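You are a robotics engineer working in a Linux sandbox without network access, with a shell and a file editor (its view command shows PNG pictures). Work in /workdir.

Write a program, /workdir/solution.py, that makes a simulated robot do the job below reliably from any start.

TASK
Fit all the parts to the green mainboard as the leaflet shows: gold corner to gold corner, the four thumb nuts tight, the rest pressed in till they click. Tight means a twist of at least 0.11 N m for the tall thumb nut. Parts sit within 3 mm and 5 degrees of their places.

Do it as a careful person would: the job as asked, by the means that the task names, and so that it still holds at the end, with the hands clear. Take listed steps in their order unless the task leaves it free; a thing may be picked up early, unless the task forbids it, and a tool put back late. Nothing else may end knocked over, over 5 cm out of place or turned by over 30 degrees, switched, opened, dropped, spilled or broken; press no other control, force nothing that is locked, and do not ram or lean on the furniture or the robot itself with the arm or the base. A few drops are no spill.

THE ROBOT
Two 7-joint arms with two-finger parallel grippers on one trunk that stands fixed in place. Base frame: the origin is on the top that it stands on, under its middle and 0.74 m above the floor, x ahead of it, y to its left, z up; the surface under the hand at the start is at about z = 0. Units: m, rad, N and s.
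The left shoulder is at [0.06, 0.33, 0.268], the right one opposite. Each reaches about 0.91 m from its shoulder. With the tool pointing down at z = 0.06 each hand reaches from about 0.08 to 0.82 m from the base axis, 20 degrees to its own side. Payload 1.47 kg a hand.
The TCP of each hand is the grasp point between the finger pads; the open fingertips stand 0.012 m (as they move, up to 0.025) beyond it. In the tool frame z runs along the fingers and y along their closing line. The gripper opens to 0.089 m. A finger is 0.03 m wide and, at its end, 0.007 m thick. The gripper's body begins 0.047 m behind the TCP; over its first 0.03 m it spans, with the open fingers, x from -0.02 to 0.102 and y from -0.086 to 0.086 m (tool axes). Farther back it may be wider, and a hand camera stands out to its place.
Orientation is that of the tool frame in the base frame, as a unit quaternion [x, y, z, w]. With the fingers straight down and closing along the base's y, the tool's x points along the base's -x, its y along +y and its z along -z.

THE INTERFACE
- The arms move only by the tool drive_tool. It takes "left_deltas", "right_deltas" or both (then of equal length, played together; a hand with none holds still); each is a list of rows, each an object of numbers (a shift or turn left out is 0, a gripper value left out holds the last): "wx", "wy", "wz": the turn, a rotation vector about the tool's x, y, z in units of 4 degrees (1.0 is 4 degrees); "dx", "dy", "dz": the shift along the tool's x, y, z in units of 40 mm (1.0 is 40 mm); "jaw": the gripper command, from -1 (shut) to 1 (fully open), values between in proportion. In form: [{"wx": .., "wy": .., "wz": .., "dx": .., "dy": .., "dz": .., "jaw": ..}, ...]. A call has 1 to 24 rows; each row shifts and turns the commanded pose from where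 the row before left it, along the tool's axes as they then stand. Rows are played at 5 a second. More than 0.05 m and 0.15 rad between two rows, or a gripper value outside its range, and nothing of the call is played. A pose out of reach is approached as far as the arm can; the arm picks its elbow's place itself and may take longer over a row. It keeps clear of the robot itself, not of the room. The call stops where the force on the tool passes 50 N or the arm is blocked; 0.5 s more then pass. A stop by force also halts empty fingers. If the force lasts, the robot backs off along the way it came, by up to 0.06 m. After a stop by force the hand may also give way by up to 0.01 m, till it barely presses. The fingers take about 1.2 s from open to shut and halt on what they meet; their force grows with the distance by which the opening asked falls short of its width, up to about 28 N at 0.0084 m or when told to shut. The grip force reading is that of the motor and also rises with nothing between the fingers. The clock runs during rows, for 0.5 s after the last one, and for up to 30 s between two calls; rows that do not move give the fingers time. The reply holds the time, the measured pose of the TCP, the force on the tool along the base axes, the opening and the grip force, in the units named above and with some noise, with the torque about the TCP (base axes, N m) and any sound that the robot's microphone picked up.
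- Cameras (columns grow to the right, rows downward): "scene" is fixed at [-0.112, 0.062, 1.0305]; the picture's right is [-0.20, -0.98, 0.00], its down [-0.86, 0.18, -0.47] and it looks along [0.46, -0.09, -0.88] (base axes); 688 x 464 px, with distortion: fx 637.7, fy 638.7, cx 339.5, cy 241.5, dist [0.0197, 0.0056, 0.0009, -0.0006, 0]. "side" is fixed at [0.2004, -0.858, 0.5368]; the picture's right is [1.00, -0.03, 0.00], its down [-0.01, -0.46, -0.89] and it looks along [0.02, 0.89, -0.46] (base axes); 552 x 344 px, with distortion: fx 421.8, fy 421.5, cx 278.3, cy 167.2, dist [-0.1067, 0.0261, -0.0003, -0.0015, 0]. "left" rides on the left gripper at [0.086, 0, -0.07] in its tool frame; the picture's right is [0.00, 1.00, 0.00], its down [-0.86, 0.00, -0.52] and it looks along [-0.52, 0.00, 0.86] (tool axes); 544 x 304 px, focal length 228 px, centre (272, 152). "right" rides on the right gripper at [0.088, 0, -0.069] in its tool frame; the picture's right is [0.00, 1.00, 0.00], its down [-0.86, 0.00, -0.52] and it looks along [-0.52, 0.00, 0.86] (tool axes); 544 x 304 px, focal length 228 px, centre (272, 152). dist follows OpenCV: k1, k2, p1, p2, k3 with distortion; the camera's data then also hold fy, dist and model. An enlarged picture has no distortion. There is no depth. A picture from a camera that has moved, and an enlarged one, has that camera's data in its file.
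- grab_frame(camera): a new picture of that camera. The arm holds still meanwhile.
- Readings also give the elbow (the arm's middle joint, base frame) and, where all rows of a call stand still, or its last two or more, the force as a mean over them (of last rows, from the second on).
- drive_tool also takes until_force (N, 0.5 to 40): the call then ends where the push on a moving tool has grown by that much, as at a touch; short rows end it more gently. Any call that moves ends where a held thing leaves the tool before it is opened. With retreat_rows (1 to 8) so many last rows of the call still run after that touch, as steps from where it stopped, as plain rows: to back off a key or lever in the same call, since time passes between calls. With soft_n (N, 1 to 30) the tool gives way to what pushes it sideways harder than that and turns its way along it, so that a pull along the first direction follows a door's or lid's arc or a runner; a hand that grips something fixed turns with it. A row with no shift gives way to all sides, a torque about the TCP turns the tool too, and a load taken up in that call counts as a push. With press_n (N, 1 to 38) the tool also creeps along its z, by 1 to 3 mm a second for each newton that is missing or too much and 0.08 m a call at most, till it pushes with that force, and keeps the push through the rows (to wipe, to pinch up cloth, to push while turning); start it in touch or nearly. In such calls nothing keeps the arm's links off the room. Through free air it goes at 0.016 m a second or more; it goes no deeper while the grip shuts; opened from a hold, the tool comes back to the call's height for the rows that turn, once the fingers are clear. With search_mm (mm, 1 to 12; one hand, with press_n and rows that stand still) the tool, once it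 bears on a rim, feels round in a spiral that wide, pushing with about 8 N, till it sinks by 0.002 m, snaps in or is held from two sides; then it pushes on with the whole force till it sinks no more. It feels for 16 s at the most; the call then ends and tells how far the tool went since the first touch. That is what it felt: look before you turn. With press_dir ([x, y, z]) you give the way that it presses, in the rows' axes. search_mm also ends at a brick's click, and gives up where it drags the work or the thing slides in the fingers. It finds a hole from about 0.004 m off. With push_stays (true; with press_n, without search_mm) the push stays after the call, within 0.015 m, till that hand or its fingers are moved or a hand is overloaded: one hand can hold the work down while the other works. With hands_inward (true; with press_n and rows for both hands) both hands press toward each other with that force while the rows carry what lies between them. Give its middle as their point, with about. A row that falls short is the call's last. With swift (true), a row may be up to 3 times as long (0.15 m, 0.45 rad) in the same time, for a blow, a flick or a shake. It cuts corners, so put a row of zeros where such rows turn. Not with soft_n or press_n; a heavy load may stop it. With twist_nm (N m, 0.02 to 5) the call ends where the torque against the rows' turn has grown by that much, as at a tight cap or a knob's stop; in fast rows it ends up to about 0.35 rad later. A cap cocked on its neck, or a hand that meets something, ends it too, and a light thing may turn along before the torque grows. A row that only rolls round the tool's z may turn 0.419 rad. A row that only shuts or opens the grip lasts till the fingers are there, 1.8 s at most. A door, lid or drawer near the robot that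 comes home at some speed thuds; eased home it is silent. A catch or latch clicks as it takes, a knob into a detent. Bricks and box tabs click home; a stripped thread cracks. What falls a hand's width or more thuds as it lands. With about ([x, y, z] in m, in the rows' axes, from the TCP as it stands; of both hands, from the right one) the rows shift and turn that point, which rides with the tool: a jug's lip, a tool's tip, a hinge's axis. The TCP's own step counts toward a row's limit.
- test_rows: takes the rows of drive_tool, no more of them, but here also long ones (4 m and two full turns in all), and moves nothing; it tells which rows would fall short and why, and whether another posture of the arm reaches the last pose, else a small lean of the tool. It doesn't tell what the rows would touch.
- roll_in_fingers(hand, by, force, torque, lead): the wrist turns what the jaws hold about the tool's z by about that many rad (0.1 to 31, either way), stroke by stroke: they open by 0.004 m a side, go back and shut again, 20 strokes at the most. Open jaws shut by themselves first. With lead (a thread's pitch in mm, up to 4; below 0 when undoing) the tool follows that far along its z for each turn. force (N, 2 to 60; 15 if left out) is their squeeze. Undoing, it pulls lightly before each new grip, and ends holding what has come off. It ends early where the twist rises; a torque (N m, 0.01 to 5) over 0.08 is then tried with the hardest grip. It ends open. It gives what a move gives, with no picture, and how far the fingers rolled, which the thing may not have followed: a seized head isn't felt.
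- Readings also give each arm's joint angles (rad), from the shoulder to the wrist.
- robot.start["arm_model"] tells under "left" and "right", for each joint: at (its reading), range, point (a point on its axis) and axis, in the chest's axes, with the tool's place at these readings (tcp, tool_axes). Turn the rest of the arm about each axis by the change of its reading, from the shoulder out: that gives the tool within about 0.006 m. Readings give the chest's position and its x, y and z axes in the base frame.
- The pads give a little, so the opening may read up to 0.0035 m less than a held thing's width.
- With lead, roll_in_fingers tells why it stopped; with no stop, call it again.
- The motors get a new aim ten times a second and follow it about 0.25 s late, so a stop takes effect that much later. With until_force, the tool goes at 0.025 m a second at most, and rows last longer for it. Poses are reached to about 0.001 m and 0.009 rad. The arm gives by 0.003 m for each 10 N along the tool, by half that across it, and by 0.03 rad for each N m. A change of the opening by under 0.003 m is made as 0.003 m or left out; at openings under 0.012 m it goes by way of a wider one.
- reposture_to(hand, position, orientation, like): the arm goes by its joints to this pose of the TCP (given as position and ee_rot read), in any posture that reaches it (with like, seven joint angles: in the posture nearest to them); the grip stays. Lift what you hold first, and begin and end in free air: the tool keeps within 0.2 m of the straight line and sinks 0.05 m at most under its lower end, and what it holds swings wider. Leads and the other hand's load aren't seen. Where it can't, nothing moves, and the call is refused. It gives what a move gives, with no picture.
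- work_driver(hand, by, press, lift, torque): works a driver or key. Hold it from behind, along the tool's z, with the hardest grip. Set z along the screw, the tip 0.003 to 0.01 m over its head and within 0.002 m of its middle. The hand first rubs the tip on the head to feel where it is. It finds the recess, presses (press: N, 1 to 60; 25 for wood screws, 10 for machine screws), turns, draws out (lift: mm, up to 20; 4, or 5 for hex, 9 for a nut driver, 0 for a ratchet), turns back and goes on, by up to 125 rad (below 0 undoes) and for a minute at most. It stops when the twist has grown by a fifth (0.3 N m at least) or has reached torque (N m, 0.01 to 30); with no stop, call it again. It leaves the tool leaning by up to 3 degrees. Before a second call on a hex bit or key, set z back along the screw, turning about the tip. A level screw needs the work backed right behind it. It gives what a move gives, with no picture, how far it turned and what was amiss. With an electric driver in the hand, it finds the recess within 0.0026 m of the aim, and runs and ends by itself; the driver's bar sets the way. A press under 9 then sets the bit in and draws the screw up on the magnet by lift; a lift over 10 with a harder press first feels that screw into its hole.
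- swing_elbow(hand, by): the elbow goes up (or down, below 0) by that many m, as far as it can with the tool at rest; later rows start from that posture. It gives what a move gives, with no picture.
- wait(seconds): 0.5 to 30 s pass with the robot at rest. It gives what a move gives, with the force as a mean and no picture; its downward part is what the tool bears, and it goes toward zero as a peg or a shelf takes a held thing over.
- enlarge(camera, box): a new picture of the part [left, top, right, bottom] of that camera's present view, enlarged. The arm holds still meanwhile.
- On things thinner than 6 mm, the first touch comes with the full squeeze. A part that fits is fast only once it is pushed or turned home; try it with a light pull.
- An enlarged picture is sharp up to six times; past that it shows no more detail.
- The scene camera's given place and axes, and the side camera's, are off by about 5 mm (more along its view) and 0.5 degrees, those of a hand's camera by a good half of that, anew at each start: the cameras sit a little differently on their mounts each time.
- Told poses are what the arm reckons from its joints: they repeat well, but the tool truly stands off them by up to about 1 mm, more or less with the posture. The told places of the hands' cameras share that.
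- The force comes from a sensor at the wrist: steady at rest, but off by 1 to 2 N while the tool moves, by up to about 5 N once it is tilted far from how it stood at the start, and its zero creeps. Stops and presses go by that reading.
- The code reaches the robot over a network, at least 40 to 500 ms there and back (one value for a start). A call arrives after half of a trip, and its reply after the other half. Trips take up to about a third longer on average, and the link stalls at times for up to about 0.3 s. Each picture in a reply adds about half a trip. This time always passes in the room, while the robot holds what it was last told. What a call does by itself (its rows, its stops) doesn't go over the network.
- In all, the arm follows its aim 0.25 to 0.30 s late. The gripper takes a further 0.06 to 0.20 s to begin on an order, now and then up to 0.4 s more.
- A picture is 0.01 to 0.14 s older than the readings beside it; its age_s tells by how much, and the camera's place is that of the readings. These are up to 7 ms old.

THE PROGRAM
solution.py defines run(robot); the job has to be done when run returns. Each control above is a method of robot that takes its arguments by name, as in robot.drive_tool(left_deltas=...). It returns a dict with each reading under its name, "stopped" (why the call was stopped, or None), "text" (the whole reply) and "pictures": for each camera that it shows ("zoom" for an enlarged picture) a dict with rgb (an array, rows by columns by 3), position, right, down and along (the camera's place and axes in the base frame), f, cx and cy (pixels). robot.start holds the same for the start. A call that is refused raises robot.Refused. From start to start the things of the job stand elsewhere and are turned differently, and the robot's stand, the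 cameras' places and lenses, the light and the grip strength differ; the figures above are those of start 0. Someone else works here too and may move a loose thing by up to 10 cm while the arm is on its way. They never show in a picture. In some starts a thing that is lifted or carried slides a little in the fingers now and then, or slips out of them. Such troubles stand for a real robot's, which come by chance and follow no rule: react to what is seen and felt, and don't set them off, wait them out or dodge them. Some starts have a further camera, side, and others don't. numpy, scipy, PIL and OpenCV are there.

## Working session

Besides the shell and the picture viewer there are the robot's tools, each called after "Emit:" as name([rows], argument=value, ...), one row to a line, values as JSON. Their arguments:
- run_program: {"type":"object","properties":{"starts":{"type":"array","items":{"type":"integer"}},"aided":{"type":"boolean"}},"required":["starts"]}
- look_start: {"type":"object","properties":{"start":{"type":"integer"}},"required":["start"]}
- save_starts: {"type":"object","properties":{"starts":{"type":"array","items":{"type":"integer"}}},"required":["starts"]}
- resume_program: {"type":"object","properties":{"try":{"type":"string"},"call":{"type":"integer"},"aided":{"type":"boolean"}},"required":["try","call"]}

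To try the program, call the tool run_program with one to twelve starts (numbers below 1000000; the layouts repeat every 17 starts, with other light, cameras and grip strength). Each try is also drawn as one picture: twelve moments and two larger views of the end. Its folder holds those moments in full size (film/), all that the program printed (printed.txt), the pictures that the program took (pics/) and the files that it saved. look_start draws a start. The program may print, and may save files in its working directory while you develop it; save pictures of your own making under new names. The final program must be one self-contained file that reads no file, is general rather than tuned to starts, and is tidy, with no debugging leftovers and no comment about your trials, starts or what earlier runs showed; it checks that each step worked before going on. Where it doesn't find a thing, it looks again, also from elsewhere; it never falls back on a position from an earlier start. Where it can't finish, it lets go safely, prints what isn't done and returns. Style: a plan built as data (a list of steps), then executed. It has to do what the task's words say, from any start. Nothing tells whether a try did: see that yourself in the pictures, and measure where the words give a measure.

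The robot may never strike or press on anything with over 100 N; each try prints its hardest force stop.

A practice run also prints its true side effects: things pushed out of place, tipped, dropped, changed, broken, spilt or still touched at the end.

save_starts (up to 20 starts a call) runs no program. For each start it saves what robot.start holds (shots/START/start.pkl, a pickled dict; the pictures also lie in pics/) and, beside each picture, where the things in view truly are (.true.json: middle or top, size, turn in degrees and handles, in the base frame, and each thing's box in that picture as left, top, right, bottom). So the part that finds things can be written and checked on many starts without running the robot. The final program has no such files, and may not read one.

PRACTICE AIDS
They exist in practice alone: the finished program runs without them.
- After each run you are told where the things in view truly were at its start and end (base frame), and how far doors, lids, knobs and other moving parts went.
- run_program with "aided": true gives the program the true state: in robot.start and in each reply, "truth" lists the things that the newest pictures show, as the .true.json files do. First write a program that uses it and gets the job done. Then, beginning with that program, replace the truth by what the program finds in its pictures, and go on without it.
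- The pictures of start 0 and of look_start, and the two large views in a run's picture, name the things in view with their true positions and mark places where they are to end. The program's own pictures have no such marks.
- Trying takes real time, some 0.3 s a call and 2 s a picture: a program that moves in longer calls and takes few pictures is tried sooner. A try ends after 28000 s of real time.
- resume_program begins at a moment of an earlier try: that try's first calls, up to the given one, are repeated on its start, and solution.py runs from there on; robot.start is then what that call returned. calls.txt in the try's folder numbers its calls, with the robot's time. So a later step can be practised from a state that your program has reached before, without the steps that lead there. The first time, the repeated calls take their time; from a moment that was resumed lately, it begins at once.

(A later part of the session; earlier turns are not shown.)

Emit:
run_program(starts=[37,40,42,44,45,46,47,50])

```text
start 37: the program ran to its end; ended at 301 s after 139 calls; force stops 0; side effects: none; picture: runs/014_start37/film.png
truly, at the start (base frame, m): copper heat sink middle [0.209, -0.158, 0.027], turned 89.0 degrees; new processor middle [0.19, 0.349, 0.024], turned -90.0 degrees; tall thumb nut middle [0.102, 0.01, 0.009], turned -118.0 degrees; tall thumb nut middle [0.121, -0.111, 0.009], turned -116.0 degrees; tall thumb nut middle [0.118, -0.074, 0.01], turned -128.0 degrees; tall thumb nut middle [0.234, -0.28, 0.013], turned -107.0 degrees; red memory stick middle [0.222, 0.222, 0.028], turned -90.0 degrees; red memory stick middle [0.222, 0.25, 0.028], turned -90.0 degrees; red memory stick middle [0.222, 0.278, 0.028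], turned -90.0 degrees; red memory stick middle [0.222, 0.306, 0.028], turned -90.0 degrees; graphics card middle [0.323, 0.29, 0.047], turned -90.0 degrees; network card middle [0.371, 0.286, 0.042], turned -90.0 degrees; narrow heat sink middle [0.295, -0.134, 0.021], turned -90.0 degrees; blue heat sink middle [0.293, -0.23, 0.02], turned -115.0 degrees; boot module middle [0.355, -0.114, 0.031], turned -90.0 degrees; security module middle [0.322, -0.162, 0.015], turned 104.0 degrees
truly, at the end (base frame, m): copper heat sink middle [0.209, -0.158, 0.027], turned 89.0 degrees; new processor middle [0.19, 0.349, 0.024], turned -90.0 degrees; tall thumb nut middle [0.102, 0.01, 0.009], turned -118.0 degrees; tall thumb nut middle [0.121, -0.111, 0.009], turned -116.0 degrees; tall thumb nut middle [0.118, -0.074, 0.01], turned -128.0 degrees; tall thumb nut middle [0.234, -0.28, 0.013], turned -107.0 degrees; red memory stick middle [0.222, 0.222, 0.028], turned -90.0 degrees; red memory stick middle [0.222, 0.25, 0.028], turned -90.0 degrees; red memory stick middle [0.222, 0.278, 0.028], turned -90.0 degrees; red memory stick middle [0.222, 0.306, 0.028], turned -90.0 degrees; graphics card middle [0.323, 0.29, 0.047], turned -90.0 degrees; network card middle [0.371, 0.286, 0.042], turned -90.0 degrees; narrow heat sink middle [0.295, -0.134, 0.021], turned -90.0 degrees; blue heat sink middle [0.293, -0.23, 0.02], turned -115.0 degrees; boot module middle [0.355, -0.114, 0.031], turned -90.0 degrees; security module middle [0.322, -0.162, 0.015], turned 104.0 degrees
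vm 2 4080
clock 300.7 cpu 91.00061803 18

start 40: the program ran to its end; ended at 226 s after 119 calls; force stops 0; side effects: none; picture: runs/014_start40/film.png
truly, at the start (base frame, m): copper heat sink middle [0.101, -0.19, 0.017], turned 48.0 degrees; new processor middle [0.19, 0.349, 0.024], turned -90.0 degrees; tall thumb nut middle [0.217, -0.164, 0.02], turned 169.0 degrees; tall thumb nut middle [0.21, -0.283, 0.009], turned -178.0 degrees; tall thumb nut middle [0.095, -0.023, 0.009], turned 51.0 degrees; tall thumb nut middle [0.193, -0.108, 0.02], turned -133.0 degrees; red memory stick middle [0.222, 0.222, 0.028], turned -90.0 degrees; red memory stick middle [0.222, 0.25, 0.028], turned -90.0 degrees; red memory stick middle [0.222, 0.278, 0.028], turned -90.0 degrees; red memory stick middle [0.222, 0.306, 0.028], turned -90.0 degrees; graphics card middle [0.323, 0.29, 0.047], turned -90.0 degrees; network card middle [0.371, 0.286, 0.042], turned -90.0 degrees; narrow heat sink middle [0.295, -0.134, 0.021], turned -90.0 degrees; blue heat sink middle [0.295, -0.214, 0.02], turned -90.0 degrees; boot module middle [0.355, -0.114, 0.031], turned -90.0 degrees; security module middle [0.407, -0.223, 0.011], turned 61.0 degrees
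truly, at the end (base frame, m): copper heat sink middle [0.101, -0.19, 0.017], turned 48.0 degrees; new processor middle [0.19, 0.349, 0.024], turned -90.0 degrees; tall thumb nut middle [0.217, -0.164, 0.02], turned 169.0 degrees; tall thumb nut middle [0.21, -0.283, 0.009], turned -178.0 degrees; tall thumb nut middle [0.095, -0.023, 0.009], turned 51.0 degrees; tall thumb nut middle [0.193, -0.108, 0.02], turned -133.0 degrees; red memory stick middle [0.222, 0.222, 0.028], turned -90.0 degrees; red memory stick middle [0.222, 0.25, 0.028], turned -90.0 degrees; red memory stick middle [0.222, 0.278, 0.028], turned -90.0 degrees; red memory stick middle [0.222, 0.306, 0.028], turned -90.0 degrees; graphics card middle [0.323, 0.29, 0.047], turned -90.0 degrees; network card middle [0.371, 0.286, 0.042], turned -90.0 degrees; narrow heat sink middle [0.295, -0.134, 0.021], turned -90.0 degrees; blue heat sink middle [0.295, -0.214, 0.02], turned -90.0 degrees; boot module middle [0.355, -0.114, 0.031], turned -90.0 degrees; security module middle [0.407, -0.223, 0.011], turned 61.0 degrees
vm 2 4072
clock 225.8 cpu 68.651987756 18

start 42: the program ran to its end; ended at 192 s after 104 calls; force stops 0; side effects: none; picture: runs/014_start42/film.png
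truly, at the start (base frame, m): copper heat sink middle [0.177, -0.193, 0.021], turned 56.0 degrees; new processor middle [0.24, 0.299, 0.024], turned -90.0 degrees; tall thumb nut middle [0.146, -0.3, 0.009], turned 86.0 degrees; tall thumb nut middle [0.139, -0.054, 0.009], turned 41.0 degrees; tall thumb nut middle [0.241, -0.294, 0.02], turned -136.0 degrees; tall thumb nut middle [0.164, -0.006, 0.009], turned 165.0 degrees; red memory stick middle [0.272, 0.172, 0.028], turned -90.0 degrees; red memory stick middle [0.272, 0.2, 0.028], turned -90.0 degrees; red memory stick middle [0.272, 0.228, 0.028], turned -90.0 degrees; red memory stick middle [0.272, 0.256, 0.028], turned -90.0 degrees; graphics card middle [0.373, 0.24, 0.047], turned -90.0 degrees; network card middle [0.453, 0.293, 0.018], turned 109.0 degrees; narrow heat sink middle [0.458, -0.179, 0.006], turned -90.0 degrees; blue heat sink middle [0.345, -0.264, 0.02], turned -90.0 degrees; boot module middle [0.405, -0.164, 0.031], turned -90.0 degrees; security module middle [0.454, -0.291, 0.01], turned -101.0 degrees
truly, at the end (base frame, m): copper heat sink middle [0.177, -0.193, 0.021], turned 56.0 degrees; new processor middle [0.24, 0.299, 0.024], turned -90.0 degrees; tall thumb nut middle [0.146, -0.3, 0.009], turned 86.0 degrees; tall thumb nut middle [0.139, -0.054, 0.009], turned 41.0 degrees; tall thumb nut middle [0.241, -0.294, 0.02], turned -136.0 degrees; tall thumb nut middle [0.164, -0.006, 0.009], turned 165.0 degrees; red memory stick middle [0.272, 0.172, 0.028], turned -90.0 degrees; red memory stick middle [0.272, 0.2, 0.028], turned -90.0 degrees; red memory stick middle [0.272, 0.228, 0.028], turned -90.0 degrees; red memory stick middle [0.272, 0.256, 0.028],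 turned -90.0 degrees; graphics card middle [0.373, 0.24, 0.047], turned -90.0 degrees; network card middle [0.453, 0.293, 0.018], turned 109.0 degrees; narrow heat sink middle [0.458, -0.179, 0.006], turned -90.0 degrees; blue heat sink middle [0.345, -0.264, 0.02], turned -90.0 degrees; boot module middle [0.405, -0.164, 0.031], turned -90.0 degrees; security module middle [0.454, -0.291, 0.01], turned -101.0 degrees
vm 2 4052
clock 191.6 cpu 61.593698449 18

start 44: the program ran to its end; ended at 205 s after 107 calls; force stops 0; side effects: none; picture: runs/014_start44/film.png
truly, at the start (base frame, m): copper heat sink middle [0.265, -0.238, 0.027], turned -90.0 degrees; new processor middle [0.24, 0.249, 0.024], turned -90.0 degrees; tall thumb nut middle [0.167, -0.282, 0.009], turned 4.0 degrees; tall thumb nut middle [0.238, -0.321, 0.02], turned 117.0 degrees; tall thumb nut middle [0.285, -0.306, 0.031], turned -90.0 degrees; tall thumb nut middle [0.159, -0.341, 0.009], turned 168.0 degrees; red memory stick middle [0.272, 0.122, 0.028], turned -90.0 degrees; red memory stick middle [0.272, 0.15, 0.028], turned -90.0 degrees; red memory stick middle [0.272, 0.178, 0.028], turned -90.0 degrees; red memory stick middle [0.272, 0.206, 0.028], turned -90.0 degrees; graphics card middle [0.373, 0.19, 0.047], turned -90.0 degrees; network card middle [0.48, 0.187, 0.01], turned -114.0 degrees; narrow heat sink middle [0.451, -0.312, 0.014], turned -110.0 degrees; blue heat sink middle [0.347, -0.235, 0.02], turned -55.0 degrees; boot module middle [0.405, -0.214, 0.031], turned -90.0 degrees; security module middle [0.452, -0.205, 0.012], turned 91.0 degrees
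truly, at the end (base frame, m): copper heat sink middle [0.265, -0.238, 0.027], turned -90.0 degrees; new processor middle [0.24, 0.249, 0.024], turned -90.0 degrees; tall thumb nut middle [0.167, -0.282, 0.009], turned 4.0 degrees; tall thumb nut middle [0.238, -0.321, 0.02], turned 117.0 degrees; tall thumb nut middle [0.285, -0.306, 0.031], turned -90.0 degrees; tall thumb nut middle [0.159, -0.341, 0.009], turned 168.0 degrees; red memory stick middle [0.272, 0.122, 0.028], turned -90.0 degrees; red memory stick middle [0.272, 0.15, 0.028], turned -90.0 degrees; red memory stick middle [0.272, 0.178, 0.028], turned -90.0 degrees; red memory stick middle [0.272, 0.206, 0.028], turned -90.0 degrees; graphics card middle [0.373, 0.19, 0.047], turned -90.0 degrees; network card middle [0.48, 0.187, 0.01], turned -114.0 degrees; narrow heat sink middle [0.451, -0.312, 0.014], turned -110.0 degrees; blue heat sink middle [0.347, -0.235, 0.02], turned -55.0 degrees; boot module middle [0.405, -0.214, 0.031], turned -90.0 degrees; security module middle [0.452, -0.205, 0.012], turned 91.0 degrees
vm 2 4088
clock 204.6 cpu 71.99609003 18

start 45: the program ran to its end; ended at 288 s after 142 calls; force stops 0; side effects: none; picture: runs/014_start45/film.png
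truly, at the start (base frame, m): copper heat sink middle [0.265, -0.088, 0.027], turned -90.0 degrees; new processor middle [0.24, 0.399, 0.024], turned -90.0 degrees; tall thumb nut middle [0.298, -0.229, 0.01], turned -86.0 degrees; tall thumb nut middle [0.298, -0.156, 0.02], turned 155.0 degrees; tall thumb nut middle [0.134, -0.195, 0.009], turned 116.0 degrees; tall thumb nut middle [0.14, -0.013, 0.009], turned -104.0 degrees; red memory stick middle [0.272, 0.272, 0.028], turned -90.0 degrees; red memory stick middle [0.272, 0.3, 0.028], turned -90.0 degrees; red memory stick middle [0.272, 0.328, 0.028], turned -90.0 degrees; red memory stick middle [0.272, 0.356, 0.028], turned -90.0 degrees; graphics card middle [0.453, 0.413, 0.021], turned 133.0 degrees; network card middle [0.448, 0.294, 0.02], turned 76.0 degrees; narrow heat sink middle [0.367, -0.078, 0.016], turned 60.0 degrees; blue heat sink middle [0.441, -0.15, 0.02], turned 99.0 degrees; boot module middle [0.405, -0.064, 0.031], turned -90.0 degrees; security module middle [0.361, -0.144, 0.015], turned -136.0 degrees
truly, at the end (base frame, m): copper heat sink middle [0.265, -0.088, 0.027], turned -90.0 degrees; new processor middle [0.24, 0.399, 0.024], turned -90.0 degrees; tall thumb nut middle [0.298, -0.229, 0.01], turned -86.0 degrees; tall thumb nut middle [0.298, -0.156, 0.02], turned 155.0 degrees; tall thumb nut middle [0.134, -0.195, 0.009], turned 116.0 degrees; tall thumb nut middle [0.14, -0.013, 0.009], turned -104.0 degrees; red memory stick middle [0.272, 0.272, 0.028], turned -90.0 degrees; red memory stick middle [0.272, 0.3, 0.028], turned -90.0 degrees; red memory stick middle [0.272, 0.328, 0.028], turned -90.0 degrees; red memory stick middle [0.272, 0.356, 0.028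], turned -90.0 degrees; graphics card middle [0.453, 0.413, 0.021], turned 133.0 degrees; network card middle [0.448, 0.294, 0.02], turned 76.0 degrees; narrow heat sink middle [0.367, -0.078, 0.016], turned 60.0 degrees; blue heat sink middle [0.441, -0.15, 0.02], turned 99.0 degrees; boot module middle [0.405, -0.064, 0.031], turned -90.0 degrees; security module middle [0.361, -0.144, 0.015], turned -136.0 degrees
vm 2 4056
clock 287.5 cpu 73.379298326 18

start 46: the program ran to its end; ended at 220 s after 116 calls; force stops 0; side effects: none; picture: runs/014_start46/film.png
truly, at the start (base frame, m): copper heat sink middle [0.215, -0.138, 0.027], turned -90.0 degrees; new processor middle [0.19, 0.349, 0.024], turned -90.0 degrees; tall thumb nut middle [0.239, -0.241, 0.02], turned -132.0 degrees; tall thumb nut middle [0.089, -0.052, 0.009], turned -118.0 degrees; tall thumb nut middle [0.218, -0.276, 0.013], turned -128.0 degrees; tall thumb nut middle [0.117, -0.172, 0.009], turned -29.0 degrees; red memory stick middle [0.222, 0.222, 0.028], turned -90.0 degrees; red memory stick middle [0.222, 0.25, 0.028], turned -90.0 degrees; red memory stick middle [0.222, 0.278, 0.028], turned -90.0 degrees; red memory stick middle [0.222, 0.306, 0.028], turned -90.0 degrees; graphics card middle [0.323, 0.29, 0.047], turned -90.0 degrees; network card middle [0.389, 0.34, 0.02], turned -41.0 degrees; narrow heat sink middle [0.295, -0.134, 0.021], turned -90.0 degrees; blue heat sink middle [0.393, -0.189, 0.02], turned 70.0 degrees; boot module middle [0.355, -0.114, 0.031], turned -90.0 degrees; security module middle [0.312, -0.193, 0.015], turned -62.0 degrees
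truly, at the end (base frame, m): copper heat sink middle [0.215, -0.138, 0.027], turned -90.0 degrees; new processor middle [0.19, 0.349, 0.024], turned -90.0 degrees; tall thumb nut middle [0.239, -0.241, 0.02], turned -132.0 degrees; tall thumb nut middle [0.089, -0.052, 0.009], turned -118.0 degrees; tall thumb nut middle [0.218, -0.276, 0.013], turned -128.0 degrees; tall thumb nut middle [0.117, -0.172, 0.009], turned -29.0 degrees; red memory stick middle [0.222, 0.222, 0.028], turned -90.0 degrees; red memory stick middle [0.222, 0.25, 0.028], turned -90.0 degrees; red memory stick middle [0.222, 0.278, 0.028], turned -90.0 degrees; red memory stick middle [0.222, 0.306, 0.028], turned -90.0 degrees; graphics card middle [0.323, 0.29, 0.047], turned -90.0 degrees; network card middle [0.389, 0.34, 0.02], turned -41.0 degrees; narrow heat sink middle [0.295, -0.134, 0.021], turned -90.0 degrees; blue heat sink middle [0.393, -0.189, 0.02], turned 70.0 degrees; boot module middle [0.355, -0.114, 0.031], turned -90.0 degrees; security module middle [0.312, -0.193, 0.015], turned -62.0 degrees
vm 2 4066
the robot refused reposture_to: it found no way there; nothing moved
clock 219.8 cpu 69.110281974 18

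start 47: the program ran to its end; ended at 278 s after 122 calls; force stops 0; side effects: none; picture: runs/014_start47/film.png
truly, at the start (base frame, m): copper heat sink middle [0.146, -0.195, 0.015], turned 110.0 degrees; new processor middle [0.24, 0.399, 0.024], turned -90.0 degrees; tall thumb nut middle [0.245, -0.242, 0.01], turned -66.0 degrees; tall thumb nut middle [0.142, -0.046, 0.009], turned 59.0 degrees; tall thumb nut middle [0.192, -0.052, 0.02], turned 94.0 degrees; tall thumb nut middle [0.272, -0.055, 0.02], turned -169.0 degrees; red memory stick middle [0.272, 0.272, 0.028], turned -90.0 degrees; red memory stick middle [0.272, 0.3, 0.028], turned -90.0 degrees; red memory stick middle [0.272, 0.328, 0.028], turned -90.0 degrees; red memory stick middle [0.272, 0.356, 0.028], turned -90.0 degrees; graphics card middle [0.451, 0.434, 0.019], turned -12.0 degrees; network card middle [0.421, 0.336, 0.042], turned -90.0 degrees; narrow heat sink middle [0.345, -0.084, 0.021], turned -90.0 degrees; blue heat sink middle [0.348, -0.18, 0.02], turned -14.0 degrees; boot module middle [0.405, -0.064, 0.031], turned -90.0 degrees; security module middle [0.432, -0.163, 0.015], turned 18.0 degrees
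truly, at the end (base frame, m): copper heat sink middle [0.146, -0.195, 0.015], turned 110.0 degrees; new processor middle [0.24, 0.399, 0.024], turned -90.0 degrees; tall thumb nut middle [0.245, -0.242, 0.01], turned -66.0 degrees; tall thumb nut middle [0.142, -0.046, 0.009], turned 59.0 degrees; tall thumb nut middle [0.192, -0.052, 0.02], turned 94.0 degrees; tall thumb nut middle [0.272, -0.055, 0.02], turned -169.0 degrees; red memory stick middle [0.272, 0.272, 0.028], turned -90.0 degrees; red memory stick middle [0.272, 0.3, 0.028], turned -90.0 degrees; red memory stick middle [0.272, 0.328, 0.028], turned -90.0 degrees; red memory stick middle [0.272, 0.356, 0.028], turned -90.0 degrees; graphics card middle [0.451, 0.434, 0.019], turned -12.0 degrees; network card middle [0.421, 0.336, 0.042], turned -90.0 degrees; narrow heat sink middle [0.345, -0.084, 0.021], turned -90.0 degrees; blue heat sink middle [0.348, -0.18, 0.02], turned -14.0 degrees; boot module middle [0.405, -0.064, 0.031], turned -90.0 degrees; security module middle [0.432, -0.163, 0.015], turned 18.0 degrees
vm 2 4096
clock 277.1 cpu 65.293280313 18

start 50: the program ran to its end; ended at 222 s after 106 calls; force stops 0; side effects: none; picture: runs/014_start50/film.png
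truly, at the start (base frame, m): copper heat sink middle [0.265, -0.188, 0.027], turned -90.0 degrees; new processor middle [0.24, 0.299, 0.024], turned -90.0 degrees; tall thumb nut middle [0.143, -0.135, 0.009], turned -108.0 degrees; tall thumb nut middle [0.146, -0.18, 0.009], turned -152.0 degrees; tall thumb nut middle [0.157, -0.24, 0.009], turned -45.0 degrees; tall thumb nut middle [0.199, -0.174, 0.02], turned 115.0 degrees; red memory stick middle [0.272, 0.172, 0.028], turned -90.0 degrees; red memory stick middle [0.272, 0.2, 0.028], turned -90.0 degrees; red memory stick middle [0.272, 0.228, 0.028], turned -90.0 degrees; red memory stick middle [0.272, 0.256, 0.028], turned -90.0 degrees; graphics card middle [0.373, 0.24, 0.047], turned -90.0 degrees; network card middle [0.421, 0.236, 0.042], turned -90.0 degrees; narrow heat sink middle [0.351, -0.225, 0.016], turned 127.0 degrees; blue heat sink middle [0.451, -0.167, 0.018], turned -67.0 degrees; boot module middle [0.405, -0.164, 0.031], turned -90.0 degrees; security module middle [0.428, -0.295, 0.015], turned 174.0 degrees
truly, at the end (base frame, m): copper heat sink middle [0.265, -0.188, 0.027], turned -90.0 degrees; new processor middle [0.24, 0.299, 0.024], turned -90.0 degrees; tall thumb nut middle [0.143, -0.135, 0.009], turned -108.0 degrees; tall thumb nut middle [0.146, -0.18, 0.009], turned -152.0 degrees; tall thumb nut middle [0.157, -0.24, 0.009], turned -45.0 degrees; tall thumb nut middle [0.199, -0.174, 0.02], turned 115.0 degrees; red memory stick middle [0.272, 0.172, 0.028], turned -90.0 degrees; red memory stick middle [0.272, 0.2, 0.028], turned -90.0 degrees; red memory stick middle [0.272, 0.228, 0.028], turned -90.0 degrees; red memory stick middle [0.272, 0.256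, 0.028], turned -90.0 degrees; graphics card middle [0.373, 0.24, 0.047], turned -90.0 degrees; network card middle [0.421, 0.236, 0.042], turned -90.0 degrees; narrow heat sink middle [0.351, -0.225, 0.016], turned 127.0 degrees; blue heat sink middle [0.451, -0.167, 0.018], turned -67.0 degrees; boot module middle [0.405, -0.164, 0.031], turned -90.0 degrees; security module middle [0.428, -0.295, 0.015], turned 174.0 degrees
vm 2 4104
clock 221.6 cpu 76.522927564 18
```

```bash
cd /workdir && ls && wc -l src/* dev/* *.py
```

```text
ba.py
build.py
cal.pkl
cal14.pkl
d_beep.py
d_board.py
d_cu.py
d_fix.py
d_key.py
d_parts.py
dev
dims.py
fake.py
geo.py
lg.sh
lib.py
log.txt
mont.py
mounts.pkl
pics
runs
shots
solution.py
src
start0
t_all.py
t_balls.py
t_board.py
t_cal.py
t_dry.py
t_env.py
t_ep.py
t_fk.py
t_grip.py
t_lab.py
t_leaf.py
t_m.py
t_ov.py
t_pin.py
t_scan.py
t_scanv.py
t_tr.py
t_v.py
truth.py
v
views.py
    11 src/00_head.py
   285 src/10_geometry.py
   123 src/20_arm.py
   279 src/30_vision.py
   216 src/40_models.py
   266 src/50_hands.py
    58 src/60_looking.py
   103 src/62_survey.py
   195 src/64_finding.py
    46 dev/base0.py
    20 dev/cap1.py
    14 dev/cap2.py
    29 dev/devlog.py
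    33 dev/e1.py
    43 dev/e2.py
    37 dev/e3.py
    59 dev/exp.py
    30 dev/exp2.py
    60 dev/kin0.py
    52 ba.py
     9 build.py
     8 d_beep.py
    10 d_board.py
     5 d_cu.py
    29 d_fix.py
    13 d_key.py
    50 d_parts.py
    37 dims.py
    27 fake.py
    18 geo.py
    44 lib.py
    20 mont.py
  1599 solution.py
     9 t_all.py
    14 t_balls.py
    11 t_board.py
    15 t_cal.py
     4 t_dry.py
    22 t_env.py
    17 t_ep.py
    16 t_fk.py
    17 t_grip.py
    16 t_lab.py
    13 t_leaf.py
    10 t_m.py
     9 t_ov.py
    19 t_pin.py
    19 t_scan.py
     6 t_scanv.py
    14 t_tr.py
    12 t_v.py
    15 truth.py
    49 views.py
  4135 total
```

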